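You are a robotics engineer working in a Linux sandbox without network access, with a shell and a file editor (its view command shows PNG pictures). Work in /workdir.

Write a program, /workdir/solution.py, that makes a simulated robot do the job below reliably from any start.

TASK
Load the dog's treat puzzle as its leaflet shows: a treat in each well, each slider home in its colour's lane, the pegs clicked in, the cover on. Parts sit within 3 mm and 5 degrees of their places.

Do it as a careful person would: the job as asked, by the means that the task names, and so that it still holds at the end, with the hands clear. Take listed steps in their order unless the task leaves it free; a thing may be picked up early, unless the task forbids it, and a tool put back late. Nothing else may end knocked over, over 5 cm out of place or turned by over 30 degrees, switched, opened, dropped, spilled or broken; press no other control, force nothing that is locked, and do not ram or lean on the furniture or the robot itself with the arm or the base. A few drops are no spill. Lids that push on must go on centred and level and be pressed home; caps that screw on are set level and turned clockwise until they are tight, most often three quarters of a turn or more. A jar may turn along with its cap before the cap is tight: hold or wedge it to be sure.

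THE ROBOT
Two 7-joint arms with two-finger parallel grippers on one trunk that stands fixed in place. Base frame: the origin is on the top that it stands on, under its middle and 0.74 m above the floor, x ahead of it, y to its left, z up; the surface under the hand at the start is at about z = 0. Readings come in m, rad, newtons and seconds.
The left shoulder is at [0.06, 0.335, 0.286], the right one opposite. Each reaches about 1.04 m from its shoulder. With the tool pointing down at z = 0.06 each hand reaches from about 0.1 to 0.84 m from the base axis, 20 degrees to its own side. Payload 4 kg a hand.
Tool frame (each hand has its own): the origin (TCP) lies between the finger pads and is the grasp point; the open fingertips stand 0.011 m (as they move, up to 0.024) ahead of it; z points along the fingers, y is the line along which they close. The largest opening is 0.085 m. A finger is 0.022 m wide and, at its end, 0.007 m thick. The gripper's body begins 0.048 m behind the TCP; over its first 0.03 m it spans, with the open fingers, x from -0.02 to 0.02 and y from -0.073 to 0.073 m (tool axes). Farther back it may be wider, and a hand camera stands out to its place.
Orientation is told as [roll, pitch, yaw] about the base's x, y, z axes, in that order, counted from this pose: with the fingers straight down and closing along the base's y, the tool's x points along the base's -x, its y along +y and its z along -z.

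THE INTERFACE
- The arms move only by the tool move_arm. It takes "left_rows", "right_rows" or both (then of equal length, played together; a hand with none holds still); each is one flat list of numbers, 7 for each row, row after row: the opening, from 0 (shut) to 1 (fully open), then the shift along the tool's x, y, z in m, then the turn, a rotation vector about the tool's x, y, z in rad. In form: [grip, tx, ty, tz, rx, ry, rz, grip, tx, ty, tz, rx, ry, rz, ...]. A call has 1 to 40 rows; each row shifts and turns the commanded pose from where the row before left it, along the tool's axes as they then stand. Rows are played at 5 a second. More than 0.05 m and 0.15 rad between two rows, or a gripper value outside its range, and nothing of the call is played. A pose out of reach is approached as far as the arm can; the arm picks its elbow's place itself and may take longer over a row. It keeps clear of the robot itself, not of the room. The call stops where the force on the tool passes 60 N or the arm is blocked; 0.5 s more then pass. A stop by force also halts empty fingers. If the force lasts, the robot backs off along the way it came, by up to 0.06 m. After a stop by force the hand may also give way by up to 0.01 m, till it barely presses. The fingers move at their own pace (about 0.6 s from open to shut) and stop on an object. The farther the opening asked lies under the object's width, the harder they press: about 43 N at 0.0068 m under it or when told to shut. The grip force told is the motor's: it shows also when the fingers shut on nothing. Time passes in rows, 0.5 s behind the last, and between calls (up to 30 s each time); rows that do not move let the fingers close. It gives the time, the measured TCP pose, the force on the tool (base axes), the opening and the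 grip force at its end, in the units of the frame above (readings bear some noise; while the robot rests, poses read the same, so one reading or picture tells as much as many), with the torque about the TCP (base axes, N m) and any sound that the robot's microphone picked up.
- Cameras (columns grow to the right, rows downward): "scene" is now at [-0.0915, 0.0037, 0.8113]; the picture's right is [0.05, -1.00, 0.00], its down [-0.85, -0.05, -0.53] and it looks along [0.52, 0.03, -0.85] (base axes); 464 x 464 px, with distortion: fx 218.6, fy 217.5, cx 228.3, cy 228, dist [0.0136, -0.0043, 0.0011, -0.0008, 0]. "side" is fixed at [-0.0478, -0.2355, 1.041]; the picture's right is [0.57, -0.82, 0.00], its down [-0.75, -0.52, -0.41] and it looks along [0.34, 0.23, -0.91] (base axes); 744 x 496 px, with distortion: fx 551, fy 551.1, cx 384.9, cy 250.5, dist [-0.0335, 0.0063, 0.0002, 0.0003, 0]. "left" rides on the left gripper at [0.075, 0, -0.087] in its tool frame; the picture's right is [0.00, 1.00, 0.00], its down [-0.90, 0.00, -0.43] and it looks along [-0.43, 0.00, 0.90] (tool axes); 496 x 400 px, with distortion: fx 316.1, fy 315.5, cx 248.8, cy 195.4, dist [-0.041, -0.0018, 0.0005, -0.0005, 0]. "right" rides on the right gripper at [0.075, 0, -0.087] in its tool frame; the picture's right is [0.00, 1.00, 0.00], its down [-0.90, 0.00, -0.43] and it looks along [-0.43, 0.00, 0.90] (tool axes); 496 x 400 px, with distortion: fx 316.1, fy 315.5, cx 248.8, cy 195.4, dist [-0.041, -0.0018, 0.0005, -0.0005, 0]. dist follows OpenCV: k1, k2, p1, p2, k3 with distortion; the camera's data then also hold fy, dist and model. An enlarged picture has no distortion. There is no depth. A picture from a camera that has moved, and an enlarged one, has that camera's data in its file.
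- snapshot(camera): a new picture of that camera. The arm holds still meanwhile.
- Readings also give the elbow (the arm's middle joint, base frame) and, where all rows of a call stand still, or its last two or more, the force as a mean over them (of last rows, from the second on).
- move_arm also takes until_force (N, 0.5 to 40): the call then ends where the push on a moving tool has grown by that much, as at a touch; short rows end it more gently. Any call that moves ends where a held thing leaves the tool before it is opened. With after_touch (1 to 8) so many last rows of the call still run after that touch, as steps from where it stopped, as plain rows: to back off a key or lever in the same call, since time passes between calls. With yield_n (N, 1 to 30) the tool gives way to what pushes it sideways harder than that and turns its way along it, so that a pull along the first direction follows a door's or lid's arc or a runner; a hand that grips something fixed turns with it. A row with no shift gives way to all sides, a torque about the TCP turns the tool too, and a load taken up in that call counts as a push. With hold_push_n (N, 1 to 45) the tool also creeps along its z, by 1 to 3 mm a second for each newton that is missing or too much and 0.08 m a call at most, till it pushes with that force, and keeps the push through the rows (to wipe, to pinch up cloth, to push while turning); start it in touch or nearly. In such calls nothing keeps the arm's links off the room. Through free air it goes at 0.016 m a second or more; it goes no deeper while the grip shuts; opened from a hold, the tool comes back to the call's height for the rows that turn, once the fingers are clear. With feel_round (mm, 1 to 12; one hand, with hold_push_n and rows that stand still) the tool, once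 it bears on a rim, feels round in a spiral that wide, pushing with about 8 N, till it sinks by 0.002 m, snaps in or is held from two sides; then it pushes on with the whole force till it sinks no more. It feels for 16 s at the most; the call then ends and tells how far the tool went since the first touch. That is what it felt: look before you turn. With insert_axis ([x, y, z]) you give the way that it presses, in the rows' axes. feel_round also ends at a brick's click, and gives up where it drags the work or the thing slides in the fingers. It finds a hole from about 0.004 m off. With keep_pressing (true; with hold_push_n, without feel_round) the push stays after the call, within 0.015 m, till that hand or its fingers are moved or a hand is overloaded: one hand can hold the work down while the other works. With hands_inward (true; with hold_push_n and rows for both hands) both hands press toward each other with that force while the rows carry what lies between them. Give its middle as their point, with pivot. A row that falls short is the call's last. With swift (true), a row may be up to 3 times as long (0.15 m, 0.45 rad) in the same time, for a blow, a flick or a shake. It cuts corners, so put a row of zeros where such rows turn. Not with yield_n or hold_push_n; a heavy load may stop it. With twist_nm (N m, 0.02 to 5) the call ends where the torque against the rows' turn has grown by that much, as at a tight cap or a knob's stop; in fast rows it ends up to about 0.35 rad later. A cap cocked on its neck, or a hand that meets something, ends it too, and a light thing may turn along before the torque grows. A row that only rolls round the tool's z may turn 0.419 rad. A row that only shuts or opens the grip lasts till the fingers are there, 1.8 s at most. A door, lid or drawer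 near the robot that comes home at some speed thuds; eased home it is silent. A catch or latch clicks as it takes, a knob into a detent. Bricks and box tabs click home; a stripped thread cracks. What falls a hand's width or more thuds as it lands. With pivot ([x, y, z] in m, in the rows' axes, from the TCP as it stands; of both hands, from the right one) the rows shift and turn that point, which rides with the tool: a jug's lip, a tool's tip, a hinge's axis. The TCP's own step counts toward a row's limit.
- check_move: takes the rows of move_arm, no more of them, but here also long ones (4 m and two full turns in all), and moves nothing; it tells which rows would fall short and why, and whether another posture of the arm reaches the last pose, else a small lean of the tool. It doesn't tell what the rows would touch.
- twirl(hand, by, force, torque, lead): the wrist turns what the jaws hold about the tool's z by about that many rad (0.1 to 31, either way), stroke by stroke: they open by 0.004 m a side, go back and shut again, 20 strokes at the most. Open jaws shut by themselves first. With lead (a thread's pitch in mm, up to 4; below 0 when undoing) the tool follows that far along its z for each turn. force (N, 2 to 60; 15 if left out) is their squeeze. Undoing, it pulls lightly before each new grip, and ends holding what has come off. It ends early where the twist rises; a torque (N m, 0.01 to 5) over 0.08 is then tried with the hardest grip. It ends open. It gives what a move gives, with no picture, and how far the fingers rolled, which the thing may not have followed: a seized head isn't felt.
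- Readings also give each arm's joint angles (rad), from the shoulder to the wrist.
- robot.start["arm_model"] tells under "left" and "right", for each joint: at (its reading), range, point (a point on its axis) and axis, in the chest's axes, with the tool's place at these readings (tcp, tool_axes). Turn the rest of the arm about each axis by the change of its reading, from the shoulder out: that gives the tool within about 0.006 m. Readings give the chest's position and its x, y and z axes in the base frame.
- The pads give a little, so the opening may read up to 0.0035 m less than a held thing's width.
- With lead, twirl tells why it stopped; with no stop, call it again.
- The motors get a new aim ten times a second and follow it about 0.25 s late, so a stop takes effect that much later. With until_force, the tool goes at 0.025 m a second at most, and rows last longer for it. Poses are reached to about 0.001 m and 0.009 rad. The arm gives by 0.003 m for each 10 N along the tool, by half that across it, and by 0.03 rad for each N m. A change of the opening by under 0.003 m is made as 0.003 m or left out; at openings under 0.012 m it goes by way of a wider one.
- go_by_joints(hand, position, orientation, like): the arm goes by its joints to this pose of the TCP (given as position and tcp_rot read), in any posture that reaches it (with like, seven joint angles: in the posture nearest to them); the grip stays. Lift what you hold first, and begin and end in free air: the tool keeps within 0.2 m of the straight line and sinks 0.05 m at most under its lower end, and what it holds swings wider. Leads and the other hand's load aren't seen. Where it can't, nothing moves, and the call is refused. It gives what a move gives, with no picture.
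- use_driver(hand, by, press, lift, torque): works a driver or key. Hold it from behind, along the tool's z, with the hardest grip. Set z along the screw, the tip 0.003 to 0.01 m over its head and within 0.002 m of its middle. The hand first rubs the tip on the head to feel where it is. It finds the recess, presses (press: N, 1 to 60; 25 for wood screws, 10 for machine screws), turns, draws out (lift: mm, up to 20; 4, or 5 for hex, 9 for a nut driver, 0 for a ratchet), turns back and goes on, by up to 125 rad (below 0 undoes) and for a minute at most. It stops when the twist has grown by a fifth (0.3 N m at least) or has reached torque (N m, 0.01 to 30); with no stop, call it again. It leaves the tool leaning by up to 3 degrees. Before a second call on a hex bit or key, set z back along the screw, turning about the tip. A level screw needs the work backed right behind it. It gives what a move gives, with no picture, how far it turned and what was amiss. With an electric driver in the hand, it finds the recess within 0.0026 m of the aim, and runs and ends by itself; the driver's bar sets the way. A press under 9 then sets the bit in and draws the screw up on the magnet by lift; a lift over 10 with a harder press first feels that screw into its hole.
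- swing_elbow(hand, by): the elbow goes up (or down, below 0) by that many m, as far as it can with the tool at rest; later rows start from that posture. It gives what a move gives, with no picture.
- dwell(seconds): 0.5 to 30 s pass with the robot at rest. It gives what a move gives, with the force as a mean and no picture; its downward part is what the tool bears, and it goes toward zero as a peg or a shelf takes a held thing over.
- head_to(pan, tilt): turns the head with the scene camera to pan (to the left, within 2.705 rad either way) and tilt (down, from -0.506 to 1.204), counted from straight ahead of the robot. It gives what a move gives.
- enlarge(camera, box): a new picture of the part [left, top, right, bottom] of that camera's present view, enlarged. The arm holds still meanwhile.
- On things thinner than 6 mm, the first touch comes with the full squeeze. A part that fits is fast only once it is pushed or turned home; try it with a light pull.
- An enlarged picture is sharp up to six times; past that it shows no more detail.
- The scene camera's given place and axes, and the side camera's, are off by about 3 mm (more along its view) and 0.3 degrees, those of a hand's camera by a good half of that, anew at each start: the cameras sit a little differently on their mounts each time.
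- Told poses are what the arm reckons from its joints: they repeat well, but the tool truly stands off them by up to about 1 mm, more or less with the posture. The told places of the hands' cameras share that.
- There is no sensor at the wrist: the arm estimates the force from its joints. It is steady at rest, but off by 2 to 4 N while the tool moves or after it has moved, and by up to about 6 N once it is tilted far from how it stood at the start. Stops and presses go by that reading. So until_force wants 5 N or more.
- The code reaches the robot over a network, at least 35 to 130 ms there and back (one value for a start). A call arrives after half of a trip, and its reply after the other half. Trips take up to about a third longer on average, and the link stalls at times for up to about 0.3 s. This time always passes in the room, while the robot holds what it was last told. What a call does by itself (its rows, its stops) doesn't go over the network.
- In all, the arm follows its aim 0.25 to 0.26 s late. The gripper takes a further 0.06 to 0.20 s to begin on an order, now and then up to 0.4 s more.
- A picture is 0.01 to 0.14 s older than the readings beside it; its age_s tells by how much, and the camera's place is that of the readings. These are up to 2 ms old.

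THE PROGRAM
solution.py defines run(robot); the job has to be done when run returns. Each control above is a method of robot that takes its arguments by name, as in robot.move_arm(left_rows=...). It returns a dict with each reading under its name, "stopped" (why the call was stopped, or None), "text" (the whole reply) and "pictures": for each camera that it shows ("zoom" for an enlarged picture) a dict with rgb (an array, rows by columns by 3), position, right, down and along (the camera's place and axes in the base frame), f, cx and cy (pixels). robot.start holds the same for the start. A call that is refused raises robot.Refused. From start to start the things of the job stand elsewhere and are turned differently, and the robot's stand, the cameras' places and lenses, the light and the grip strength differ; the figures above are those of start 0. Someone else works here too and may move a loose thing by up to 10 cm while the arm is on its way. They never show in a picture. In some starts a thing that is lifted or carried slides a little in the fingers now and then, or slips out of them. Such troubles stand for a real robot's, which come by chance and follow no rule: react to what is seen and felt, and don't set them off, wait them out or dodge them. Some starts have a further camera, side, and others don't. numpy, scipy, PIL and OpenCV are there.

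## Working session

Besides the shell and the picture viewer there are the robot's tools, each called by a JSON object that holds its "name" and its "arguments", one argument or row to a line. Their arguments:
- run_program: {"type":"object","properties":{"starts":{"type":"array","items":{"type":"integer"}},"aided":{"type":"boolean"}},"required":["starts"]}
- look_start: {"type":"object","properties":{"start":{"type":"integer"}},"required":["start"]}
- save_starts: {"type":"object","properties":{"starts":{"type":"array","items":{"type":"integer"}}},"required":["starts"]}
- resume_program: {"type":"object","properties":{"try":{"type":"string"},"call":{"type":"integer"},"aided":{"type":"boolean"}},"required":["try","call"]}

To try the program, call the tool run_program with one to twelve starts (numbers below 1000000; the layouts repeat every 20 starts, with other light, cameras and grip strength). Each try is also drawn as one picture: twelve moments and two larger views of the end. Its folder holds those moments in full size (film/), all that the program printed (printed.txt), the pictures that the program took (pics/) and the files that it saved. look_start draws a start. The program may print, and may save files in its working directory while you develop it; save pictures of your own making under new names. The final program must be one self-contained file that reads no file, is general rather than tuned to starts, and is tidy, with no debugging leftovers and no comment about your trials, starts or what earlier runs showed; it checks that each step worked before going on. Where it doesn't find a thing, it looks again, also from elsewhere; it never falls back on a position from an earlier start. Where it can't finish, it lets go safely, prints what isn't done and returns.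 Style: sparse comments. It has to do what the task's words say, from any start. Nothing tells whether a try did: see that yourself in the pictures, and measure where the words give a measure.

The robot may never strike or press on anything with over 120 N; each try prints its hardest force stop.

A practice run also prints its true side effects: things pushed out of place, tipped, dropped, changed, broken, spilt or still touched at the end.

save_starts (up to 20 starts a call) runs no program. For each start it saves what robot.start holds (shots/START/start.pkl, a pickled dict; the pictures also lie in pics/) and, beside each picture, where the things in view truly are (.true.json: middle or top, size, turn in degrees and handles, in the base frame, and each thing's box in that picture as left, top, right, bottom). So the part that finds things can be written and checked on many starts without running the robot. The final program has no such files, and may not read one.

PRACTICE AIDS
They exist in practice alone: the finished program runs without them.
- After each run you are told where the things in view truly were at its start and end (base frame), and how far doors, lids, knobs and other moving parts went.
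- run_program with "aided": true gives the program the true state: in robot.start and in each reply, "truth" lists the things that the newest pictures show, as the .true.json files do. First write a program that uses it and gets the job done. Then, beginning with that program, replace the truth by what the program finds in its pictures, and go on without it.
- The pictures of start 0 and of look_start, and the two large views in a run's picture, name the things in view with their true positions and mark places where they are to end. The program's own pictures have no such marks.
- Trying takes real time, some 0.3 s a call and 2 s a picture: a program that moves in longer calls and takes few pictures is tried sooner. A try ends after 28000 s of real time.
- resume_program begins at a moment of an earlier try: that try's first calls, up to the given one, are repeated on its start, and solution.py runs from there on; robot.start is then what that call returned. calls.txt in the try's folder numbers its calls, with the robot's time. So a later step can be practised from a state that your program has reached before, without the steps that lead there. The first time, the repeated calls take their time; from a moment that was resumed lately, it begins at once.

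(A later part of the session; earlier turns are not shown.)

View /workdir/pics/m1.png

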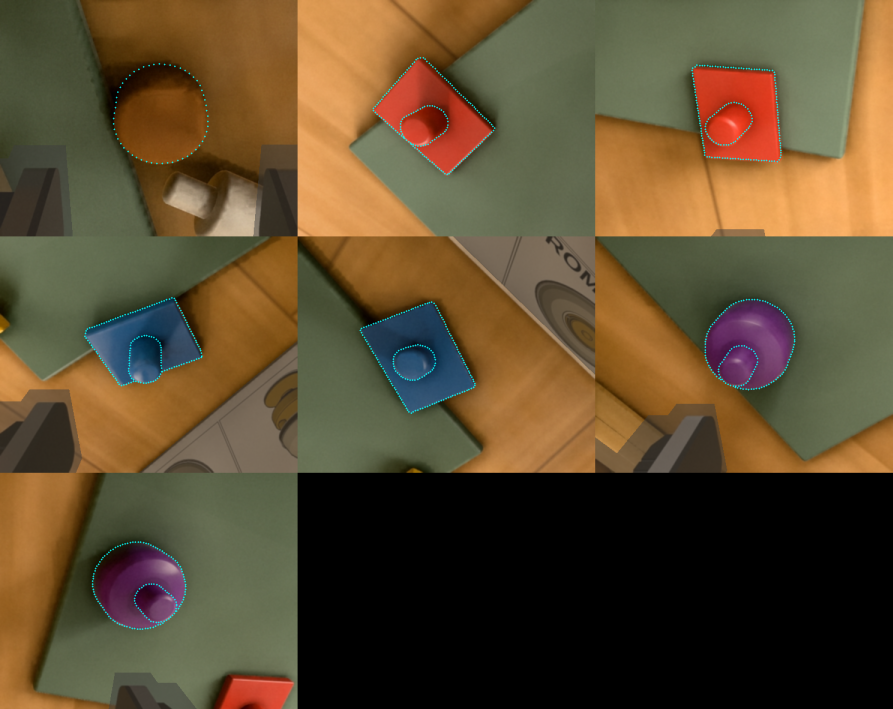

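```bash
cd /workdir && ls && wc -l src/*.py && cat mk.sh && cat dev_t1.py && cat rep.sh && cat src/a_core.py src/b_view.py src/c_arm.py
```

```text
__pycache__
all.txt
ba.pkl
ba.py
dev.py
dev_collect.py
dev_hooks.py
dev_t1.py
dev_x1.py
fake.py
fk.sh
fk2.py
geo.py
holds.pkl
kin0.py
lib0.py
mk.sh
mont.py
mounts.pkl
pics
rep.sh
runs
shape.py
shots
solution.py
src
src_ctx3
start0
sub.py
t1.py
t10.py
t11.py
t12.py
t13.py
t14.py
t15.py
t2.out
t2.py
t3.out
t3.py
t4.py
t5.py
t6.py
t7.py
t8.py
t9.py
   67 src/a_core.py
   78 src/b_view.py
  114 src/c_arm.py
  258 src/d_parts.py
  163 src/e_puzzle.py
  209 src/f_scene.py
  257 src/g_plan.py
  200 src/h_work.py
  280 src/i_job.py
 1626 total
#!/bin/bash
cd /workdir; cat src/*.py dev_hooks.py $1 > solution.py; python3 -m pyflakes solution.py 2>/dev/null | grep -v redefinition | head; python3 -m py_compile solution.py
ATTEMPTS=5
#!/bin/bash
# rep.sh RUN : the notable lines of each try
for d in runs/$1*; do echo == $d; grep -E "$2down True|felt|pressed (32|45)|SETBACK|CRASH|thud|EVENT go|EVENT move_arm stopped.*(block|60|left the)" $d/notes.txt | sed 's/stopped in row.*got//; s/it found no way.*//; s/; the commanded pose is now the measured one//' | cut -c1-170 | head -${3:-40}; done
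"""Loads the dog's treat puzzle: treats, sliders, pegs, cover. Lengths are in mm, angles in degrees."""
import collections
import contextlib
import copy
import itertools

import cv2
import numpy as np
from numpy.linalg import inv, norm
from scipy.ndimage import map_coordinates
from scipy.sparse.csgraph import dijkstra
from scipy.spatial.transform import Rotation


class Retry(Exception):
    """A step did not work; it may be tried again after a fresh look."""


# ---------------------------------------------------------------- frames

def frame(rotation=np.eye(3), origin=(0, 0, 0)):
    rotation, origin = np.asarray(rotation, float), np.asarray(origin, float)
    pose = np.zeros(np.broadcast_shapes(rotation.shape[:-2], origin.shape[:-1]) + (4, 4))
    pose[..., :3, :3], pose[..., :3, 3], pose[..., 3, 3] = rotation, origin, 1
    return pose


def shift(x=0, y=0, z=0):
    return frame(origin=np.stack(np.broadcast_arrays(x, y, z), -1))


def turn(axis, degrees):
    angle = np.radians(degrees)
    i, j = {'x': (1, 2), 'y': (2, 0), 'z': (0, 1)}[axis]
    pose = frame(origin=np.zeros(np.shape(angle) + (3,)))
    pose[..., i, i] = pose[..., j, j] = np.cos(angle)
    pose[..., j, i], pose[..., i, j] = np.sin(angle), -np.sin(angle)
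    return pose


def nudge(step):
    """The frame of a shift (mm) and a rotation vector (degrees)."""
    return frame(Rotation.from_rotvec(np.radians(step[3:6])).as_matrix(), step[:3])


def apply(pose, points):
    return points @ np.swapaxes(pose[..., :3, :3], -1, -2) + pose[..., None, :3, 3]


def origin(pose):
    return pose[..., :3, 3]


def tilt(pose):
    return np.degrees(np.arccos(np.clip(pose[..., 2, 2], -1, 1)))


def grid(*axes):
    return np.array(list(itertools.product(*axes)), float)


def ring(radius, z, count=48):
    angle = np.arange(count) * 2 * np.pi / count
    return np.c_[radius * np.cos(angle), radius * np.sin(angle), np.full(count, float(z))]


DOWN = np.diag([-1., 1., -1., 1.])


# ---------------------------------------------------------------- pictures

class View:
    """A picture with its camera; mount corrects the camera's told place."""

    def __init__(self, picture, mount=np.eye(4), tool=None, width=0.):
        left, _, right = np.linalg.svd(np.array([picture['right'], picture['down'], picture['along']]).T)
        self.told = frame(left @ right, 1000 * np.array(picture['position']))
        self.pose = self.told @ mount
        self.focal = np.array([picture['f'], picture.get('fy', picture['f'])])
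        self.centre = np.array([picture['cx'], picture['cy']])
        self.lens = np.array(picture.get('dist', np.zeros(5)), float)
        self.rgb = cv2.GaussianBlur(np.asarray(picture['rgb'], np.float32), (0, 0), 0.8)
        red, green, blue = np.moveaxis(np.log(self.rgb + 4), -1, 0)
        self.redness, self.warmth = red - green, green - blue
        self.hue, self.saturation, _ = np.moveaxis(cv2.cvtColor(self.rgb / 255, cv2.COLOR_RGB2HSV), -1, 0)
        self.clear, self.puzzle = np.ones(self.rgb.shape[:2], np.uint8), None
        if tool is not None:
            for piece in finger_pieces(width):
                self.hide(apply(tool, piece))

    def project(self, points):
        local = (points - origin(self.pose)) @ self.pose[:3, :3]
        x, y = np.moveaxis(local[..., :2] / np.maximum(local[..., 2:], 1), -1, 0)
        k1, k2, p1, p2, k3 = self.lens
        r = np.minimum(x * x + y * y, 2)
        gain = 1 + r * (k1 + r * (k2 + r * k3)) + 2 * (p1 * y + p2 * x)
        return np.stack([x * gain + p2 * r, y * gain + p1 * r], -1) * self.focal + self.centre

    def rays(self, pixels):
        flat = cv2.undistortPoints((np.reshape(pixels, (-1, 1, 2)) - self.centre) / self.focal, np.eye(3), self.lens)
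        rays = np.c_[flat[:, 0], np.ones(len(flat))] @ self.pose[:3, :3].T
        return rays / norm(rays, axis=1, keepdims=True)

    def locate(self, pixels, height):
        rays = self.rays(pixels)
        return origin(self.pose) + rays * ((height - self.pose[2, 3]) / rays[:, 2:])

    def scale(self, point):
        """Pixels per mm at that point."""
        return self.focal[0] / ((point - origin(self.pose)) @ self.pose[:3, 2])

    def silhouette(self, *pieces):
        mask = np.zeros_like(self.clear)
        for piece in pieces:
            hull = cv2.convexHull(np.clip(16 * self.project(piece), -1e6, 1e6).astype(np.int32))
            cv2.fillConvexPoly(mask, hull, 1, shift=4)
        return mask

    def hide(self, piece):
        depth = (piece - origin(self.pose)) @ self.pose[:3, 2] - 30
        ahead, behind = depth > 0, depth <= 0
        if ahead.any():
            share = depth[ahead, None] / (depth[ahead, None] - depth[behind])
            cut = piece[ahead, None] + share[..., None] * (piece[behind] - piece[ahead, None])
            self.clear[self.silhouette(np.r_[piece[ahead], cut.reshape(-1, 3)]) > 0] = 0

    def sample(self, image, pixels, order=1):
        where = [pixels[..., 1], pixels[..., 0]]
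        if image.ndim == 2:
            return map_coordinates(image, where, order=order)
        return np.stack([map_coordinates(image[..., k], where, order=order) for k in range(image.shape[2])], -1)

    def sees(self, pixels):
        return self.sample(self.clear, pixels, 0) > 0


def finger_pieces(width):
    tip, pieces = fingertip(width), []
    for side in (-1, 1):
        inner = width / 2 - 1
        pad = grid((-12.5, 12.5), (inner, inner + 11), (tip + 1.5, tip - 40))
        back = grid((-13, 13), (inner + 5, inner + 16), (tip - 5, tip - 40))
        link = grid((-21, 21), (inner, inner + 34), (tip - 42, -62))
        pieces += [piece * [1, side, 1] for piece in (pad, back, np.r_[link, back[back[:, 2] < tip - 30]])]
    return pieces


# ---------------------------------------------------------------- arms

UPPER_ARM, FOREARM, HAND = 420.8, 314.4, 309.5
JOINT_LOW = np.array([-120, -120, -170, 10, -160, -110, -158])
JOINT_HIGH = np.array([120, 120, 170, 142, 160, 110, 158])
FULL_OPENING = 85.


def fingertip(width):
    """How far the fingertips stand ahead of the TCP."""
    return np.sqrt(57 ** 2 - (width / 2 - 6) ** 2) - 32.7


class Arm:
    def __init__(self, robot, name):
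        self.robot, self.name = robot, name
        self.side = 1 if name == 'left' else -1
        self.shoulder = 1000 * np.array(robot.start['chest position']) + [60, 330 * self.side, 0]
        self.signs = np.array([-self.side, 1, self.side, 1, self.side, 1, self.side])
        self.opening, self.snaps = FULL_OPENING, 0
        self.mount, self.calibrated = np.eye(4), False
        self.read(robot.start)
        self.camera = View(robot.start['pictures'][name])
        self.camera.pose = inv(self.pose) @ self.camera.told

    def read(self, reply):
        def get(key):
            return np.array(reply[f'{self.name}_{key}'])
        self.pose = frame(Rotation.from_euler('xyz', get('tcp_rot')).as_matrix(), 1000 * get('position')) @ DOWN
        self.joints = np.degrees(get('joint angles'))
        self.width, self.force = 1000 * get('width'), get('ft_force')
        self.snaps += 'snap' in reply['text']
        return reply

    def forward(self, joints):
        """The elbow, the wrist and the tool's pose."""
        q = np.moveaxis(joints * self.signs, -1, 0)
        elbow = frame(origin=self.shoulder) @ turn('z', q[0]) @ turn('y', q[1]) @ shift(z=UPPER_ARM)
        wrist = elbow @ turn('z', q[2]) @ turn('y', q[3]) @ shift(z=FOREARM)
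        tool = wrist @ turn('z', q[4]) @ turn('y', q[5]) @ turn('z', q[6] + 180) @ shift(z=HAND)
        return origin(elbow), origin(wrist), tool

    def inverse(self, pose, near=None):
        """Joints with the elbow up that reach the pose; NaN where there are none."""
        x, y, z = np.moveaxis(origin(pose @ shift(z=-HAND)) - self.shoulder, -1, 0)
        reach = np.sqrt(x * x + y * y + z * z)
        bend = np.arccos(np.clip((reach ** 2 - UPPER_ARM ** 2 - FOREARM ** 2) / (2 * UPPER_ARM * FOREARM), -1, 1))
        lift = np.arccos(z / reach) - np.arctan2(FOREARM * np.sin(bend), UPPER_ARM + FOREARM * np.cos(bend))
        swing = np.arctan2(y, x)
        m = turn('y', -np.degrees(lift + bend)) @ turn('z', -np.degrees(swing)) @ pose
        first = np.degrees(np.stack([swing, lift, 0 * x, bend, np.arctan2(m[..., 1, 2], m[..., 0, 2]),
                                     np.arccos(np.clip(m[..., 2, 2], -1, 1)),
                                     np.arctan2(-m[..., 2, 1], m[..., 2, 0])], -1))
        both = np.stack([first, first * [1, 1, 1, 1, 1, -1, 1] + [0, 0, 0, 0, 180, 0, 180]]) * self.signs
        both = (both + 180) % 360 - 180
        cost = norm(both - (self.joints if near is None else near), axis=-1) + np.abs(both[..., 4])
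        cost[((both < JOINT_LOW) | (both > JOINT_HIGH)).any(-1)] = np.inf
        best = np.where((cost[0] <= cost[1])[..., None], both[0], both[1])
        return np.where(np.isfinite(cost.min(0))[..., None], best, np.nan)

    def swing(self, joints, splits=3):
        """A move by the joints, in halves where the robot refuses the whole."""
        pose = self.forward(joints)[2]
        try:
            reply = self.read(self.robot.go_by_joints(
                hand=self.name, position=(origin(pose) / 1000).tolist(), like=np.radians(joints).tolist(),
                orientation=Rotation.from_matrix((pose @ DOWN)[:3, :3]).as_euler('xyz').tolist()))
        except self.robot.Refused as refusal:
            note('refused', self.name, self.joints, joints, refusal)
            if not splits:
                raise Retry(f'the {self.name} arm cannot go there: {refusal}')
            self.swing((self.joints + joints) / 2, splits - 1)
            return self.swing(joints, splits - 1)
        if reply['stopped']:
            raise Retry(reply['stopped'])

    def play(self, rows, **options):
        rows = [float(v) for row in rows for v in (self.opening / FULL_OPENING, *row)]
        return self.read(self.robot.move_arm(**{f'{self.name}_rows': rows}, **options))

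    def line(self, goal, speed=80, **options):
        """A straight move at so many mm a second."""
        step = inv(self.pose) @ goal
        spin = Rotation.from_matrix(step[:3, :3]).as_rotvec()
        count = int(np.clip(np.ceil(max(norm(origin(step)) * 5 / speed, norm(spin) / 0.08)), 1, 38))
        shifts = Rotation.from_rotvec(np.outer(np.arange(count), -spin / count)).apply(origin(step) / count / 1000)
        return self.play([(*s, *spin / count) for s in shifts], **options)

    def grip(self, opening):
        self.opening = float(np.clip(opening, 0, FULL_OPENING))
        return self.play(np.zeros((3, 6)))

    def reach(self, goal, speed=60, within=0.6):
        """A straight move that ends precisely."""
        for _ in range(3):
            if norm(origin(self.pose - goal)) > within and self.line(goal, speed)['stopped']:
                raise Retry(f'the {self.name} hand met something')
        if norm(origin(self.pose - goal)) > 2.5:
            raise Retry(f'the {self.name} hand falls short')

    def look(self, point=None, half=50):
        """A picture from the hand: all of it, or enlarged to so many mm about a point."""
        if point is None:
            picture = self.robot.snapshot(camera=self.name)['pictures'][self.name]
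        else:
            local = apply(inv(self.pose), np.array([point]))[0]
            size = np.array(self.camera.clear.shape[::-1])
            extent = size / 2 * np.clip(2 * half * self.camera.scale(local) / size[1], 1 / 6, 0.98)
            middle = np.clip(self.camera.project(local), extent, size - extent)
            box = np.r_[np.ceil(middle - extent), np.floor(middle + extent)].astype(int).tolist()
            picture = self.robot.enlarge(camera=self.name, box=box)['pictures']['zoom']
        return View(picture, self.mount, self.pose, self.width)
```

```bash
cd /workdir && cat src/d_parts.py
```

```text
# ---------------------------------------------------------------- parts and how they are seen

def lathe(*profile):
    return np.vstack([ring(radius, z) for radius, z in profile])


def block(half, centre=(0, 0, 0), bevel=0.):
    corners = grid(*[(-1, 1)] * 3)
    return np.vstack([corners * (np.array(half) - bevel * (1 - keep)) for keep in np.eye(3)]) + centre


class Kind:
    """A part's convex pieces, about its middle and with z up as it sits in the puzzle."""

    def __init__(self, name, pieces, spot, grip_radius):
        self.name, self.pieces, self.spot, self.grip_radius = name, pieces, spot, grip_radius
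        self.points = np.vstack(pieces)
        self.top = self.points[:, 2].max()
        self.radius = norm(self.points, axis=1).max()


TREAT = Kind('treat', [lathe((10.7, -8), (12.9, -5.6), (12.9, 5.6), (10.7, 8))], 7, 13)
PEG = Kind('peg', [lathe((10, -10), (11, -9), (11, 20), (7, 24)), lathe((3.8, -24), (5, -22.8), (5, -10))], 8, 11)
COVER = Kind('cover', [lathe((22.4, -24.5), (23.4, -23.3), (23.4, -3), (21.3, 3.5), (12, 7.5)), lathe((8, 7.5), (8, 22.5), (6, 24.5))], 16, 8)
SLIDERS = [Kind(f'{colour} slider', [block((22.5, 28, 3.5), (0, 0, -11.5), 1), lathe((9, -8), (9, 13), (7, 15))], 18, 9)
           for colour in ('red', 'yellow', 'blue')]
RED, YELLOW, BLUE = SLIDERS


def hue_near(view, hue, within):
    return 4 - 4 * np.abs((view.hue - hue + 180) % 360 - 180) / within


def cues(view, kind):
    """Two scores per pixel, positive where it may be of that kind. The first is judged against the surroundings."""
    if kind is TREAT:
        return (view.redness - 0.35) / 0.07, hue_near(view, 32, 13)
    if kind is YELLOW:
        return (view.hue - 32) / 3.5, np.minimum(hue_near(view, 40, 18), (view.saturation - 0.35) / 0.08)
    if kind is PEG:
        return (view.redness + 0.01) / 0.06, np.minimum((0.41 - view.saturation) / 0.06, (view.rgb[..., 0] - 40) / 15)
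    hue, within, least = {RED: (0, 19, 0.12), BLUE: (213, 24, 0.15), COVER: (298, 44, 0.12)}[kind]
    return np.full_like(view.hue, 2), np.minimum(hue_near(view, hue, within), (view.saturation - least) / 0.08)


def tint(view, kind):
    lead, gate = cues(view, kind)
    return np.where((gate > 0) & (view.clear > 0), lead.clip(-2, 6), -2).astype(np.float32)


def disc(radius):
    return cv2.getStructuringElement(cv2.MORPH_ELLIPSE, (2 * int(radius) + 1,) * 2)


def spots(score, scale, kind):
    """How well a patch of the kind's size stands out from what is around it."""
    soft = cv2.GaussianBlur(score.astype(np.float32), (0, 0), 1.5 * scale)
    inner = cv2.erode(soft, disc(0.7 * kind.spot * scale))
    outer = np.sort([cv2.warpAffine(soft, np.c_[np.eye(2), step], soft.shape[::-1], borderValue=-2)
                     for step in ring((kind.radius + 5) * scale, 0, 12)[:, :2]], 0)
    return np.minimum(inner, inner - outer[-3])


def likeness_to(view, kind, core):
    """How much (-1 to 1) each pixel looks like the part that the core shows."""
    lead, gate = cues(view, kind)
    return np.where(view.clear > 0, np.minimum(lead - max(0, np.median(lead[core]) - 1.2), gate).clip(-1, 1), -1)


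def segment(view, kind, near, within):
    """The likeness of each pixel to the part that shows nearest to a point, and its blob."""
    scale = view.scale(near)
    shrink = min(1, 1 / scale)
    standing = spots(cv2.resize(tint(view, kind), None, fx=shrink, fy=shrink, interpolation=cv2.INTER_AREA), scale * shrink, kind)
    pixels = np.dstack(np.indices(standing.shape)[::-1]).reshape(-1, 2) / shrink
    off = norm(pixels - view.project(near), axis=1) / scale / within
    peak = np.argmax(np.minimum(standing.ravel(), 1.5) - 0.5 * off - 9 * (off > 1))
    core, around = (cv2.circle(np.zeros_like(view.clear), tuple(pixels[peak].astype(int)), int(radius * scale), 1, -1) > 0
                    for radius in (kind.spot, 1.6 * kind.radius))
    likeness = likeness_to(view, kind, core)
    solid = cv2.morphologyEx((likeness > 0).astype(np.uint8), cv2.MORPH_OPEN, disc(max(1, 2 * scale)))
    labels = cv2.connectedComponents(solid & around)[1]
    votes = np.bincount(labels[core], minlength=2)[1:]
    if standing.flat[peak] < 0.1 or not votes.any():
        raise Retry(f'no {kind.name} is seen there')
    return likeness, labels == 1 + votes.argmax()


def outline(view, kind, pose, spacing=1.5):
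    """Points of the part's outlines in its own frame, their normals in the picture, and which face the background."""
    placed = [apply(pose, piece) for piece in kind.pieces]
    pixels = [view.project(piece).astype(np.float32) for piece in placed]
    hulls = [cv2.convexHull(piece, returnPoints=False)[:, 0] for piece in pixels]
    depths = [norm(piece.mean(0) - origin(view.pose)) for piece in placed]
    step, found = spacing * view.scale(origin(pose)), []
    for k, hull in enumerate(hulls):
        loop = np.r_[hull, hull[0]]
        sides = np.diff(pixels[k][loop], axis=0)
        length = np.r_[0, np.cumsum(norm(sides, axis=1))]
        marks = np.arange(step / 2, length[-1], step)
        points = np.c_[tuple(np.interp(marks, length, column) for column in kind.pieces[k][loop].T)]
        normals = sides[np.searchsorted(length, marks) - 1] @ [[0, -1], [1, 0]]
        outer, shown = np.ones((2, len(marks)), bool)
        for j in set(range(len(hulls))) - {k}:
            outer = np.array([cv2.pointPolygonTest(pixels[j][hulls[j]], tuple(p), True) < -1
                              for p in view.project(apply(pose, points))])
            shown = outer | (depths[k] < depths[j] and kind is not PEG)
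        found.append((points[shown], (normals / norm(normals, axis=1, keepdims=True))[shown], outer[shown]))
    return [np.concatenate(column) for column in zip(*found)]


def snap_to_edges(view, pixels, normals, reach, likeness=None, outer=1):
    """The best edge along each normal, how strong it is, and whether that stretch is in sight."""
    offsets = np.arange(-np.ceil(reach) - 2, np.ceil(reach) + 2.1, 0.5)
    lines = pixels[:, None] + offsets[:, None] * normals[:, None]
    colour = view.sample(view.rgb, lines)
    change = norm((colour[:, 6:-2] - colour[:, 2:-6]) / (colour.mean(1, keepdims=True) + 10), axis=-1)
    strength = change / (change + 0.15)
    if likeness is not None:
        like = view.sample(likeness, lines)
        strength += np.reshape(outer, (-1, 1)) * np.clip(like[:, :-8] - like[:, 8:], -0.3, 1) * (0.3 + 0.7 * strength)
    offsets = offsets[4:-4]
    best = np.argmax(strength * (1 - 0.25 * (offsets / offsets[-1]) ** 2), 1)
    rows, inner = np.arange(len(best)), np.clip(best, 1, len(offsets) - 2)
    before, at, after = (strength[rows, inner + k] for k in (-1, 0, 1))
    fine = np.clip((after - before) / np.maximum(2 * at - before - after, 1e-6) / 4, -0.25, 0.25)
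    return pixels + (offsets[best] + fine)[:, None] * normals, strength[rows, best] * (best == inner), view.sees(lines).all(1)


def robust_solve(misfit, start, weights, tolerance):
    """Gauss-Newton with Cauchy weights, and a unit prior about zero on each unknown."""
    x, eye = np.array(start, float), np.eye(len(start))
    slope = (np.stack([misfit(x + 1e-3 * e) for e in eye], 1) - misfit(x)[:, None]) / 1e-3
    for _ in range(4):
        error = misfit(x)
        weighted = slope.T * weights / (tolerance ** 2 + error ** 2)
        x -= np.linalg.solve(weighted @ slope + eye, weighted @ error + x)
    return x


def fit_part(kind, views, likenesses, guess, slack, axes=np.eye(4), reaches=(7, 5, 3.5, 2.5, 1.5, 1)):
    """Moves the guess, by about slack along and about the axes, until its outlines lie on edges."""
    pivot = frame(axes[:3, :3], origin(guess))

    def posed(x):
        return pivot @ nudge(x * slack) @ inv(pivot) @ guess

    def misfit(x):
        pose = posed(x)
        return np.concatenate([np.sum((view.project(apply(pose, points)) - edges) * normals, 1) / scale
                               for view, scale, points, normals, edges, *_ in seen])

    x = np.zeros(6)
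    for reach in reaches:
        pose, seen = posed(x), []
        for view, likeness in zip(views, likenesses):
            points, normals, outer = outline(view, kind, pose)
            scale = view.scale(origin(pose))
            edges, strength, ok = snap_to_edges(view, view.project(apply(pose, points)), normals, reach * scale, likeness, outer)
            if view.puzzle is not None:
                ok &= in_sight(view, view.puzzle, apply(inv(view.puzzle) @ pose, points))
            seen.append((view, scale, points[ok], normals[ok], edges[ok], outer[ok], strength[ok]))
        weights = np.concatenate([entry[-1] for entry in seen]).clip(0, 1)
        if len(weights) < 10:
            return guess, 0.
        x = robust_solve(misfit, x, weights, max(0.3, reach / 3))
    outer = np.concatenate([entry[-2] for entry in seen])
    return posed(x), float(np.sum(np.where(outer, 1, 0.5) * weights / (1 + (misfit(x) / 0.5) ** 4)) / max(outer.sum(), 10))


def refit_part(kind, views, guess, slack, axes=np.eye(4), reaches=(7, 5, 3, 2, 1, 0.7)):
    """The same for a part whose pose is roughly known; by edges alone where its colour does not show."""
    likenesses = []
    for view in views:
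        core = view.silhouette(*(apply(guess, piece) for piece in kind.pieces)) & view.clear > 0
        likeness = likeness_to(view, kind, core) if core.any() else None
        likenesses.append(likeness if core.any() and np.mean(likeness[core] > 0) > 0.4 else None)
    return fit_part(kind, views, likenesses, guess, np.array(slack), axes, reaches) if views else (guess, 0.)


def fit_held(kind, view, tool, gripped):
    """A held part's pose in the tool's frame. It may have slid or pivoted, and its gloss mirrors other colours."""
    slack, fits = np.array([0.25, 1, 0.6, 0.1, 0.6, 2 * (kind in SLIDERS)]), []
    for (x, z), pitch in itertools.product(((0, 0), (-2, 2.5), (2, 2.5), (0, 5), (-4, 5), (4, 5), (0, 8)), (0, 10, -10)):
        guess = tool @ shift(x, 0, z + 15) @ turn('y', pitch) @ shift(z=-15) @ gripped
        pose, quality = fit_part(kind, [view], [None], guess, slack, tool, (3, 2, 1.2, 0.7))
        pose = inv(tool) @ pose
        fits.append((quality - 0.03 * norm(origin(pose - gripped)[::2]) - 0.012 * abs(pitch), pose, quality))
    return max(fits, key=lambda fit: fit[0])[1:]


def triangulate(views, pixels, near):
    """The point nearest to the rays through these pixels, drawn slightly towards near."""
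    left, right = 1e-3 * np.eye(3), 1e-3 * np.array(near, float)
    for view, pixel in zip(views, pixels):
        ray = view.rays(pixel)[0]
        across = np.eye(3) - np.outer(ray, ray)
        left, right = left + across, right + across @ origin(view.pose)
    return np.linalg.solve(left, right)


def attitudes(kind):
    """Groups of ways that the part may lie, each about the middle of its silhouette."""
    if kind in SLIDERS:
        groups = [grid(range(0, 180, 15), (0,), (0,)), grid(range(0, 360, 15), (18,), (0,)),
                  grid(range(0, 360, 15), (18,), (90,)), grid(range(0, 360, 15), (140,), (0, 90))]
    else:
        leans = {TREAT: (25, 45, 68, 90), PEG: (90, 115, 70), COVER: (20, 90)}[kind]
        groups = [np.zeros((1, 3))] + [grid(range(0, 360, 12 if kind is PEG else 24), (lean,), (0,)) for lean in leans]
        groups += [grid((0,), (180,), (0,))] * (kind is PEG)
    anchor = {TREAT: 0, PEG: -4, COVER: 3}.get(kind, 9)
    return [turn('z', g[:, 0]) @ turn('y', g[:, 1]) @ turn('z', g[:, 2]) @ shift(z=anchor) for g in groups]


def overlap(kind, views, blobs, pose):
    shapes = [view.silhouette(*(apply(pose, piece) for piece in kind.pieces)) & view.clear for view in views]
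    return np.mean([np.count_nonzero(shape & blob) / np.count_nonzero(shape | blob) for shape, blob in zip(shapes, blobs)])


def find_pose(kind, views, near, doubt, within=25, effort=4):
    """The pose of a loose part that the pictures show near a point, and the quality of the fit (0 to 1)."""
    usable = []
    for view in views:
        try:
            usable.append((view, *segment(view, kind, near, within)))
        except Retry:
            pass
    if len(usable) < min(2, len(views)) or not usable:
        raise Retry(f'no {kind.name} is seen there')
    views, likenesses, blobs = zip(*usable)
    centre = shift(*triangulate(views, [np.argwhere(blob).mean(0)[::-1] for blob in blobs], near))
    if len(views) == 1:
        centre = shift(*views[0].locate(views[0].project(origin(centre)), near[2])[0])
    fits = []

    def attempt(guess, level):
        slack = np.array([8, 8, 8 if len(views) > 1 else 2, 20 * (not level), 20 * (not level), 20])
        pose, edges = fit_part(kind, views, likenesses, guess, slack)
        fits.append((0.6 * edges + 0.4 * overlap(kind, views, blobs, pose) + 0.05 * level - doubt(kind, pose), pose))

    ranked = [sorted(((overlap(kind, views, blobs, pose), k, pose) for pose in centre @ group), key=lambda entry: -entry[0])
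              for k, group in enumerate(attitudes(kind))]
    starts = sorted((entry for group in ranked for entry in group[:3]), key=lambda entry: -entry[0])
    attempt(ranked[0][0][2], True)
    for _, k, guess in starts[:2 + 2 * effort]:
        attempt(guess, k == 0)
    random = np.random.default_rng(0)
    for _ in range(10 * effort):
        quality, best = max(fits, key=lambda fit: fit[0])
        if quality > 0.88:
            break
        k = random.integers(len(ranked) - 1)
        guess = ranked[k][random.integers(len(ranked[k]))][2]
        attempt(frame(guess[:3, :3], origin(guess if random.random() < 0.5 else best) + random.normal(0, 3, 3) * [1, 1, 0]), k == 0)
    quality, pose = max(fits, key=lambda fit: fit[0])
    return pose, quality
```

```bash
cd /workdir && cat src/e_puzzle.py src/f_scene.py
```

```text
# ---------------------------------------------------------------- the puzzle, in its own frame

LANES = (-93., -31., 31.)
DOT_Y, HOLE_Y, WELL_Y, LIP_Y, END_Y = -54.5, 0.5, 43.5, -22.5, 72.5
WELL_FLOOR, LANE_FLOOR, PUZZLE_TOP = 7., 26., 38.
WELLS = [(x, WELL_Y) for x in (*LANES, 96.)]
UP, ALONG = np.array([0, 0, 1.]), np.array([0, 1., 0])


class Place:
    """Where a part belongs. Its last stretch there runs along way, and is so long."""

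    def __init__(self, name, kind, home, way=-UP, stretch=0):
        self.name, self.kind, self.home, self.way, self.stretch = name, kind, np.array(home), way, stretch

    def short_by(self, point):
        return (self.home - point) @ self.way

    def nearest(self, point):
        return self.home - self.way * np.clip(self.short_by(point), 0, self.stretch)


STEPS = [[Place(f'a treat in well {k + 1}', TREAT, (x, y, 15)) for k, (x, y) in enumerate(WELLS)],
         [Place(f'the {kind.name} home', kind, (x, 44, 41), ALONG, 112) for kind, x in zip(SLIDERS, LANES)],
         [Place(f'the peg behind the {kind.name}', PEG, (x, HOLE_Y, 36), -UP, 10.5) for kind, x in zip(SLIDERS, LANES)],
         [Place('the cover on', COVER, (*WELLS[3], 50.5), -UP, 8)]]
PLACES = [place for step in STEPS for place in step]


def puzzle_height(x, y):
    off_lane = np.min([np.abs(x - lane) for lane in LANES], 0)
    sunk = (off_lane < np.where(y < LIP_Y, 23, 18)) & (y < END_Y) | (np.hypot(x - WELLS[3][0], y - WELL_Y) < 24)
    height = np.where(sunk, LANE_FLOOR, PUZZLE_TOP)
    height[np.min([np.hypot(x - well, y - WELL_Y) for well, _ in WELLS], 0) < 16] = WELL_FLOOR
    return height * ((np.abs(x) < 130) & (np.abs(y) < 87.5))


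def puzzle_edges():
    """Points on the puzzle's edges, their directions, and which lie on ovals: wells, holes, dots and the paw print."""
    ovals = [(*WELLS[3], PUZZLE_TOP, 24, 24)] + [(x, y, LANE_FLOOR, 16.1, 16.1) for x, y in WELLS]
    ovals += [(92.1, -51.3, PUZZLE_TOP, 11.9, 11.1)]
    ovals += [(92.1 + x, y, PUZZLE_TOP, 5, 6.9) for x, y in ((-17.5, -39.55), (-7, -28.65), (7, -28.65), (17.5, -39.55))]
    lines = [(-128, 87.5, 128, 87.5), (-130, -85, -130, 85), (130, -85, 130, 85), (56, -87.5, 128, -87.5)]
    for x in LANES:
        ovals += [(x, DOT_Y, LANE_FLOOR, 13.5, 13.5), (x, HOLE_Y, LANE_FLOOR, 5, 5)]
        lines += [(x - 16, END_Y, x + 16, END_Y)]
        for side in (-1, 1):
            lines += [(x + 17.9 * side, LIP_Y, x + 17.9 * side, END_Y), (x + 22.9 * side, -86, x + 22.9 * side, LIP_Y)]
    edges = []
    for x, y, z, half_x, half_y in ovals:
        axes = np.array([half_x, half_y, 0])
        edges += [(p * axes + [x, y, z], np.cross(p, UP) * axes / half_x, True) for p in ring(1, 0, 10 + int(1.5 * half_x))]
    for x0, y0, x1, y1 in lines:
        start, span = np.array([x0, y0, PUZZLE_TOP]), np.array([x1 - x0, y1 - y0, 0])
        edges += [(start + span * s / norm(span), span / norm(span), False) for s in np.arange(3, norm(span) - 2, 6)]
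    return [np.array(column) for column in zip(*edges)]


EDGE_POINTS, EDGE_WAYS, EDGE_ROUND = puzzle_edges()


def in_sight(view, puzzle, points):
    """Which points the puzzle's own rims do not hide."""
    eye, shown = apply(inv(puzzle), origin(view.pose)[None])[0], np.ones(len(points), bool)
    for level, margin in ((LANE_FLOOR, 0.5), (PUZZLE_TOP, 1.5)):
        rim = points + (eye - points) * (level - points[:, 2:]) / (eye[2] - points[:, 2:])
        free = np.all([puzzle_height(*(rim + step)[:, :2].T) < level for step in ring(margin, 0, 4)], 0)
        shown &= free | (points[:, 2] > level - 1)
    return shown


def match_puzzle(view, pose, reach):
    """Puzzle edges in sight, and the picture's edges that go with them. Straight ones are easily mistaken from afar."""
    use = in_sight(view, pose, EDGE_POINTS) & view.sees(view.project(apply(pose, EDGE_POINTS)))
    if reach > 1.5 and np.count_nonzero(use & EDGE_ROUND) > 50:
        use &= EDGE_ROUND
    points = EDGE_POINTS[use]
    pixels = view.project(apply(pose, points))
    normals = (view.project(apply(pose, points + EDGE_WAYS[use])) - pixels) @ [[0, -1], [1, 0]]
    normals /= norm(normals, axis=1, keepdims=True) + 1e-9
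    scale = view.scale(apply(pose, points.mean(0, keepdims=True) if use.any() else EDGE_POINTS[:1]))[0]
    edges, strength, ok = snap_to_edges(view, pixels, normals, reach * scale)
    return points[ok], normals[ok] / scale, edges[ok], strength[ok]


def fit_puzzle(views, guess, slack=(6, 6, 1, 0, 0, 3), mount_slack=np.zeros(6), reaches=(6, 4, 3, 2, 1.2, 1, 0.8)):
    """The puzzle's pose, a correction to the camera's mount, and the quality of the fit."""
    def unpack(x):
        moved, mount = [copy.copy(view) for view in views], nudge(x[6:] * mount_slack)
        for view in moved:
            view.pose = view.pose @ mount
        return moved, guess @ nudge(x[:6] * slack), mount

    def misfit(x):
        moved, pose, _ = unpack(x)
        return np.concatenate([np.sum((view.project(apply(pose, points)) - edges) * normals, 1)
                               for view, (points, normals, edges, _) in zip(moved, seen)])

    x = np.zeros(12)
    for reach in reaches:
        moved, pose, _ = unpack(x)
        seen = [match_puzzle(view, pose, reach) for view in moved]
        weights = np.concatenate([entry[-1] for entry in seen])
        if len(weights) < 20:
            return guess, np.eye(4), 0.
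        x = robust_solve(misfit, x, weights / 20, max(0.3, reach / 3))
    return (*unpack(x)[1:], float(np.mean(weights / (1 + (misfit(x) / 0.5) ** 4))))


def find_puzzle(views, last=None):
    """Tries where it last was, and each pair of coloured patches that lie as its dots do."""
    def dots(kind):
        found = []
        for view in views:
            _, _, stats, centres = cv2.connectedComponentsWithStats((tint(view, kind) > 0).astype(np.uint8))
            for area, centre in zip(stats[1:, cv2.CC_STAT_AREA], centres[1:]):
                point = view.locate(centre, LANE_FLOOR)[0]
                if 150 < area / view.scale(point) ** 2 < 800:
                    found.append(point)
        return found

    guesses, fits = [] if last is None else [last], []
    for (x0, firsts), (x1, seconds) in itertools.combinations(zip(LANES, map(dots, SLIDERS)), 2):
        for first, second in itertools.product(firsts, seconds):
            heading = np.degrees(np.arctan2(*(second - first)[1::-1]))
            guess = shift(*(first + second) / 2) @ turn('z', heading) @ shift(-(x0 + x1) / 2, -DOT_Y, -LANE_FLOOR)
            if abs(norm(second - first) / (x1 - x0) - 1) < 0.07 and all(norm(origin(guess - other)) > 3 for other in guesses):
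                guesses.append(guess)
    for guess in guesses:
        view = min(views, key=lambda view: norm(view.project(origin(guess)) - view.centre + [0, 60]))
        fits.append(fit_puzzle([view], guess))
    pose, _, quality = max(fits, key=lambda fit: fit[2], default=(None, None, 0))
    if quality < 0.25:
        raise Retry('the puzzle is not seen')
    return shift(z=-pose[2, 3]) @ pose


def fit_in_well(place, views, puzzle):
    """A treat that lies flat in a well shows as a bright, red disc with a dark gap around it."""
    shifts = grid(range(-8, 9), range(-8, 9), (0,)) / 2
    centres = shifts[norm(shifts, axis=1) < 4.5] + place.home

    def level(view, pattern):
        points = (centres[:, None] + pattern).reshape(-1, 3)
        shown = in_sight(view, puzzle, points).reshape(len(centres), -1)
        values = view.sample(np.log(view.rgb[..., 0] + 4) + 3 * view.redness, view.project(apply(puzzle, points)))
        return np.where(shown.sum(1) > 5, (values.reshape(shown.shape) * shown).sum(1) / (shown.sum(1) + 1e-9), np.nan)

    contrast = np.mean([np.nan_to_num(level(view, np.r_[ring(9, 8, 16), ring(4, 8, 6)]) - level(view, ring(14.2, 6, 32)))
                        for view in views], 0)
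    return puzzle @ shift(*centres[contrast.argmax()]), 0.25 + contrast.max()


def fit_in_place(place, views, puzzle, near):
    """The pose of a part that sits on the last stretch to its place, and the quality of the fit."""
    kind, guess = place.kind, puzzle @ shift(*place.nearest(near))
    if kind is TREAT:
        return fit_in_well(place, views, puzzle)
    pose, quality = refit_part(kind, views, guess, np.r_[1.5 + 5 * np.abs(place.way), 3, 3, 2], puzzle)
    point = origin(inv(puzzle) @ pose)
    return pose, quality * (norm(point - place.nearest(point)) < 3 and tilt(pose) < 12)


# ---------------------------------------------------------------- the table top

CELL, CORNER = 2., np.array([-200., -860.])
FLOOR_PLAN = np.dstack([*(np.mgrid[:480, :800] * CELL + CORNER[:, None, None]), np.zeros((480, 800))])
BOARD_TOP, STAND_TOP, TALL = 10., 24., 900.
POSTS = [(0, 0, 52), (60, 330, 52), (60, -330, 52)]


def cells(points):
    index = np.rint((points[..., :2] - CORNER) / CELL).astype(int)
    return index[..., 0].clip(0, FLOOR_PLAN.shape[0] - 1), index[..., 1].clip(0, FLOOR_PLAN.shape[1] - 1)


def plan_in(pose):
    return np.moveaxis(apply(inv(pose), FLOOR_PLAN)[..., :2], -1, 0)


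def rectangle(pose, half_x, half_y):
    x, y = plan_in(pose)
    return (np.abs(x) < half_x) & (np.abs(y) < half_y)


def overhead(view, image, height, missing):
    """The image as laid on a level plane at that height."""
    points = FLOOR_PLAN + [0, 0, height]
    pixels = view.project(points)
    return np.where(view.sees(pixels) & (view.scale(points) > 0), view.sample(image, pixels), missing)


def mosaic(views, feature, height):
    layers = np.array([overhead(view, feature(view).astype(np.float32), height, np.nan) for view in views])
    distance = np.array([norm(FLOOR_PLAN - origin(view.pose), axis=-1) for view in views]) + 1e4 * np.isnan(layers)
    return np.nan_to_num(np.take_along_axis(layers, distance.argmin(0)[None], 0)[0])


def greenness(view):
    return np.minimum(hue_near(view, 122, 66), (view.saturation - 0.06) / 0.05)


class Part:
    """A part on the table; place is set while it is on the last stretch to that place."""

    def __init__(self, kind, pose):
        self.kind, self.pose, self.place = kind, pose, None

    def pieces(self):
        return [apply(self.pose, piece) for piece in self.kind.pieces]


class Scene:
    """Heights of everything on the table, and the loose parts."""

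    def __init__(self):
        self.puzzle, self.boards, self.stands, self.leaflets = None, [], [], []
        self.wall = 440.
        self.loose, self.filled = [], []
        self.draw_fixtures()

    def read_fixtures(self, views):
        self.read_boards(views)
        self.read_leaflets(views)
        x, y = plan_in(np.eye(4))
        wood = mosaic(views, lambda view: view.warmth > 0.45, 0)[(x[:, 0] > 200) & (x[:, 0] < 420)].mean(0) > 0.5
        self.wall = y[0][wood].max(initial=self.wall)
        self.draw_fixtures()

    def draw_fixtures(self):
        x, y = plan_in(np.eye(4))
        height = np.zeros_like(x) if self.leaflets else np.where(x > 440, 270., 80.)
        for board in self.boards:
            height[rectangle(board, 110, 120)] = BOARD_TOP
        for stand in self.stands:
            height[rectangle(stand, 75, 15)] = STAND_TOP
        for leaflet in self.leaflets:
            depth, across = plan_in(leaflet)
            height = np.maximum(height, np.where((depth > 0) & (np.abs(across) < 215), np.minimum(2 * depth + 4, 270), 0))
        for post_x, post_y, radius in POSTS:
            height[np.hypot(x - post_x, y - post_y) < radius] = TALL if post_y == 0 else 340
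        height[(y > self.wall) | (x > max((leaflet[0, 3] for leaflet in self.leaflets), default=470) + 185)] = TALL
        self.fixtures = height

    def read_boards(self, views):
        green = mosaic(views, lambda view: greenness(view) > 0, BOARD_TOP)
        solid = cv2.morphologyEx((green > 0.5).astype(np.uint8), cv2.MORPH_OPEN, disc(2))
        count, labels = cv2.connectedComponents(cv2.dilate(solid, disc(4)))
        self.boards, self.stands = [], []
        for label in range(1, count):
            centre, size, angle = cv2.minAreaRect(FLOOR_PLAN[(labels == label) & (solid > 0), :2].astype(np.float32))
            if 180 < min(size) and max(size) < 280:
                self.boards.append(shift(*centre) @ turn('z', angle + 90 * (size[0] > size[1])))
                for quarter in range(0, 360, 90):
                    stand = self.boards[-1] @ turn('z', quarter) @ shift(y=60)
                    if green[rectangle(stand, 70, 9)].mean() < 0.15:
                        self.stands.append(stand)

    def read_leaflets(self, views):
        """Their feet are the two long edges where wood gives way to paper."""
        paper = mosaic(views, lambda view: np.clip((0.5 - view.saturation) / 0.15, 0, 1) * (greenness(view) < 0), 0)
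        edges = []
        for angle in np.arange(-12, 12.1, 0.75):
            turned = paper[cells(apply(turn('z', angle), FLOOR_PLAN))].astype(np.float32)
            step = cv2.blur(np.roll(turned, -2, 0) - np.roll(turned, 2, 0), (int(420 / CELL), 3))
            step[(FLOOR_PLAN[..., 0] < 330) | (FLOOR_PLAN[..., 0] > 620)] = 0
            edges += [(step[row, column], turn('z', angle) @ shift(*FLOOR_PLAN[row, column]))
                      for column, row in enumerate(step.argmax(0)) if step[row, column] > 0.25]
        self.leaflets = []
        for _, pose in sorted(edges, key=lambda edge: -edge[0]):
            if len(self.leaflets) < 2 and all(abs(pose[1, 3] - other[1, 3]) > 400 for other in self.leaflets):
                self.leaflets.append(pose)

    def ground_at(self, points):
        if self.puzzle is None:
            return self.fixtures[cells(points)]
        return np.maximum(self.fixtures[cells(points)], puzzle_height(*np.moveaxis(apply(inv(self.puzzle), points)[..., :2], -1, 0)))

    def in_puzzle(self, point):
        return apply(inv(self.puzzle), point[None])[0]

    def others(self, without=None):
        seated = [Part(place.kind, self.puzzle @ shift(*place.home)) for place in self.filled]
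        return seated + [part for part in self.loose if part is not without]

    def heights(self, without=None):
        height = self.ground_at(FLOOR_PLAN)
        for part in self.others(without):
            for piece in part.pieces():
                mask = np.zeros(height.shape, np.uint8)
                cv2.fillConvexPoly(mask, cv2.convexHull(np.c_[cells(piece)[::-1]].astype(np.int32)), 1)
                height = np.maximum(height, mask * piece[:, 2].max())
        return height

    def gaps(self, kind, pose):
        """How far the part's lowest point is over the ground: at least and at most, given the map's edges."""
        points = apply(pose, kind.points)
        ground = self.ground_at(points[:, None] + ring(3, 0, 6))
        return (points[:, 2] - ground.max(1)).min(), (points[:, 2] - ground.min(1)).min(), np.ptp(ground) > 0

    def doubt(self, kind, pose):
        """Against a pose that floats, sinks in, or leans with nothing to lean on."""
        least, most, on_step = self.gaps(kind, pose)
        resting = min(abs(tilt(pose) - angle) for angle in (0, 90, 180)) < 4
        return min(0.2, 0.02 * max(0, least - 2, -most - 2)) + 0.15 * (not resting and not on_step)

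    def settle(self, kind, pose):
        """Sets a pose that is nearly at rest exactly so, and spins a round part so that its y is level."""
        axis = pose[:3, 2] * (-1 if kind is TREAT and pose[2, 2] < 0 else 1)
        lean, swing = np.degrees([np.arccos(np.clip(axis[2], -1, 1)), np.arctan2(axis[1], axis[0])])
        rest = min((0, 90, 180), key=lambda angle: abs(angle - lean))
        resting = abs(rest - lean) < 4
        if kind not in SLIDERS:
            pose = shift(*origin(pose)) @ turn('z', swing) @ turn('y', rest if resting else lean)
        elif lean < 4:
            pose = shift(*origin(pose)) @ turn('z', np.degrees(np.arctan2(pose[1, 0], pose[0, 0])))
        least, most, _ = self.gaps(kind, pose)
        drop = np.clip(0, least, most)
        return shift(z=-drop) @ pose if abs(drop) < 4 else pose

    def mask(self, view, puzzle=False):
        """Hides the leaflets and the robot's posts, which look like pegs, and if asked the puzzle's top."""
        if puzzle:
            view.hide(apply(self.puzzle, grid((-130, 130), (-87.5, 87.5), (PUZZLE_TOP,))))
        for leaflet in self.leaflets:
            view.hide(apply(leaflet, np.r_[grid((-1.5, 190), (-215, 215), (0,)), grid((100,), (-215, 215), (200,))]))
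        for x, y, radius in POSTS:
            view.hide(lathe((radius, 0), (radius, min(250, view.pose[2, 3] - 80))) + [x, y, 0])
        return view

    def sightings(self, views, kind, on_puzzle):
        """Places that look like that kind, the likeliest first."""
        x, y = plan_in(np.eye(4))
        allowed = (self.fixtures < 20) & (x > -30) & (y < self.wall - 20) & (y > self.wall - 1170)
        allowed &= rectangle(self.puzzle, 130, 87.5) if on_puzzle else ~rectangle(self.puzzle, 134, 92)
        height, found = (LANE_FLOOR if on_puzzle else 7) + {TREAT: 9, PEG: 11, COVER: 22}.get(kind, 7), []
        for view in views:
            standing = spots(overhead(view, tint(view, kind), height, -2), 1 / CELL, kind) * allowed
            standing = np.minimum(standing, 1.5) + 0.05 * standing
            for _ in range(6):
                peak = np.unravel_index(standing.argmax(), standing.shape)
                if standing[peak] < 0.25:
                    break
                point = FLOOR_PLAN[peak] + [0, 0, height]
                found.append((standing[peak] - norm((point - origin(view.pose))[:2]) / view.pose[2, 3], point))
                standing[np.hypot(x - point[0], y - point[1]) < 1.6 * kind.radius] = 0
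        return [point for _, point in sorted(found, key=lambda entry: -entry[0])]

    def missing(self, kind):
        return sum(place.kind is kind for place in PLACES) - sum(part.kind is kind for part in self.others())

    def vacant(self, kind, point):
        """Whether no known part is there, other than a treat in a well under something else."""
        return all(norm((point - origin(part.pose))[:2]) > 0.6 * part.kind.radius + 4
                   or part.kind is TREAT and kind is not TREAT and point[2] > LANE_FLOOR for part in self.others())

    def candidates(self, views, kind, on_puzzle):
        """Rough poses of what may be the missing parts of that kind, the likeliest first."""
        missing, tried, found = self.missing(kind), [], []
        for point in self.sightings(views, kind, on_puzzle):
            if sum(quality > 0.75 for _, quality in found) >= missing or len(tried) > missing + 10:
                break
            if self.vacant(kind, point) and all(norm(point - other) > 1.3 * kind.radius for other in tried):
                tried.append(point)
                showing = [view for view in views if view.sees(view.project(ring(kind.spot, 0, 8) + point)).mean() > 0.6]
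                try:
                    found.append(find_pose(kind, sorted(showing, key=lambda view: -view.scale(point))[:3], point, self.doubt, effort=0))
                except Retry:
                    found.append((shift(*point), 0))
        return [pose for pose, _ in sorted(found, key=lambda fit: -fit[1])][:missing + 3]
```

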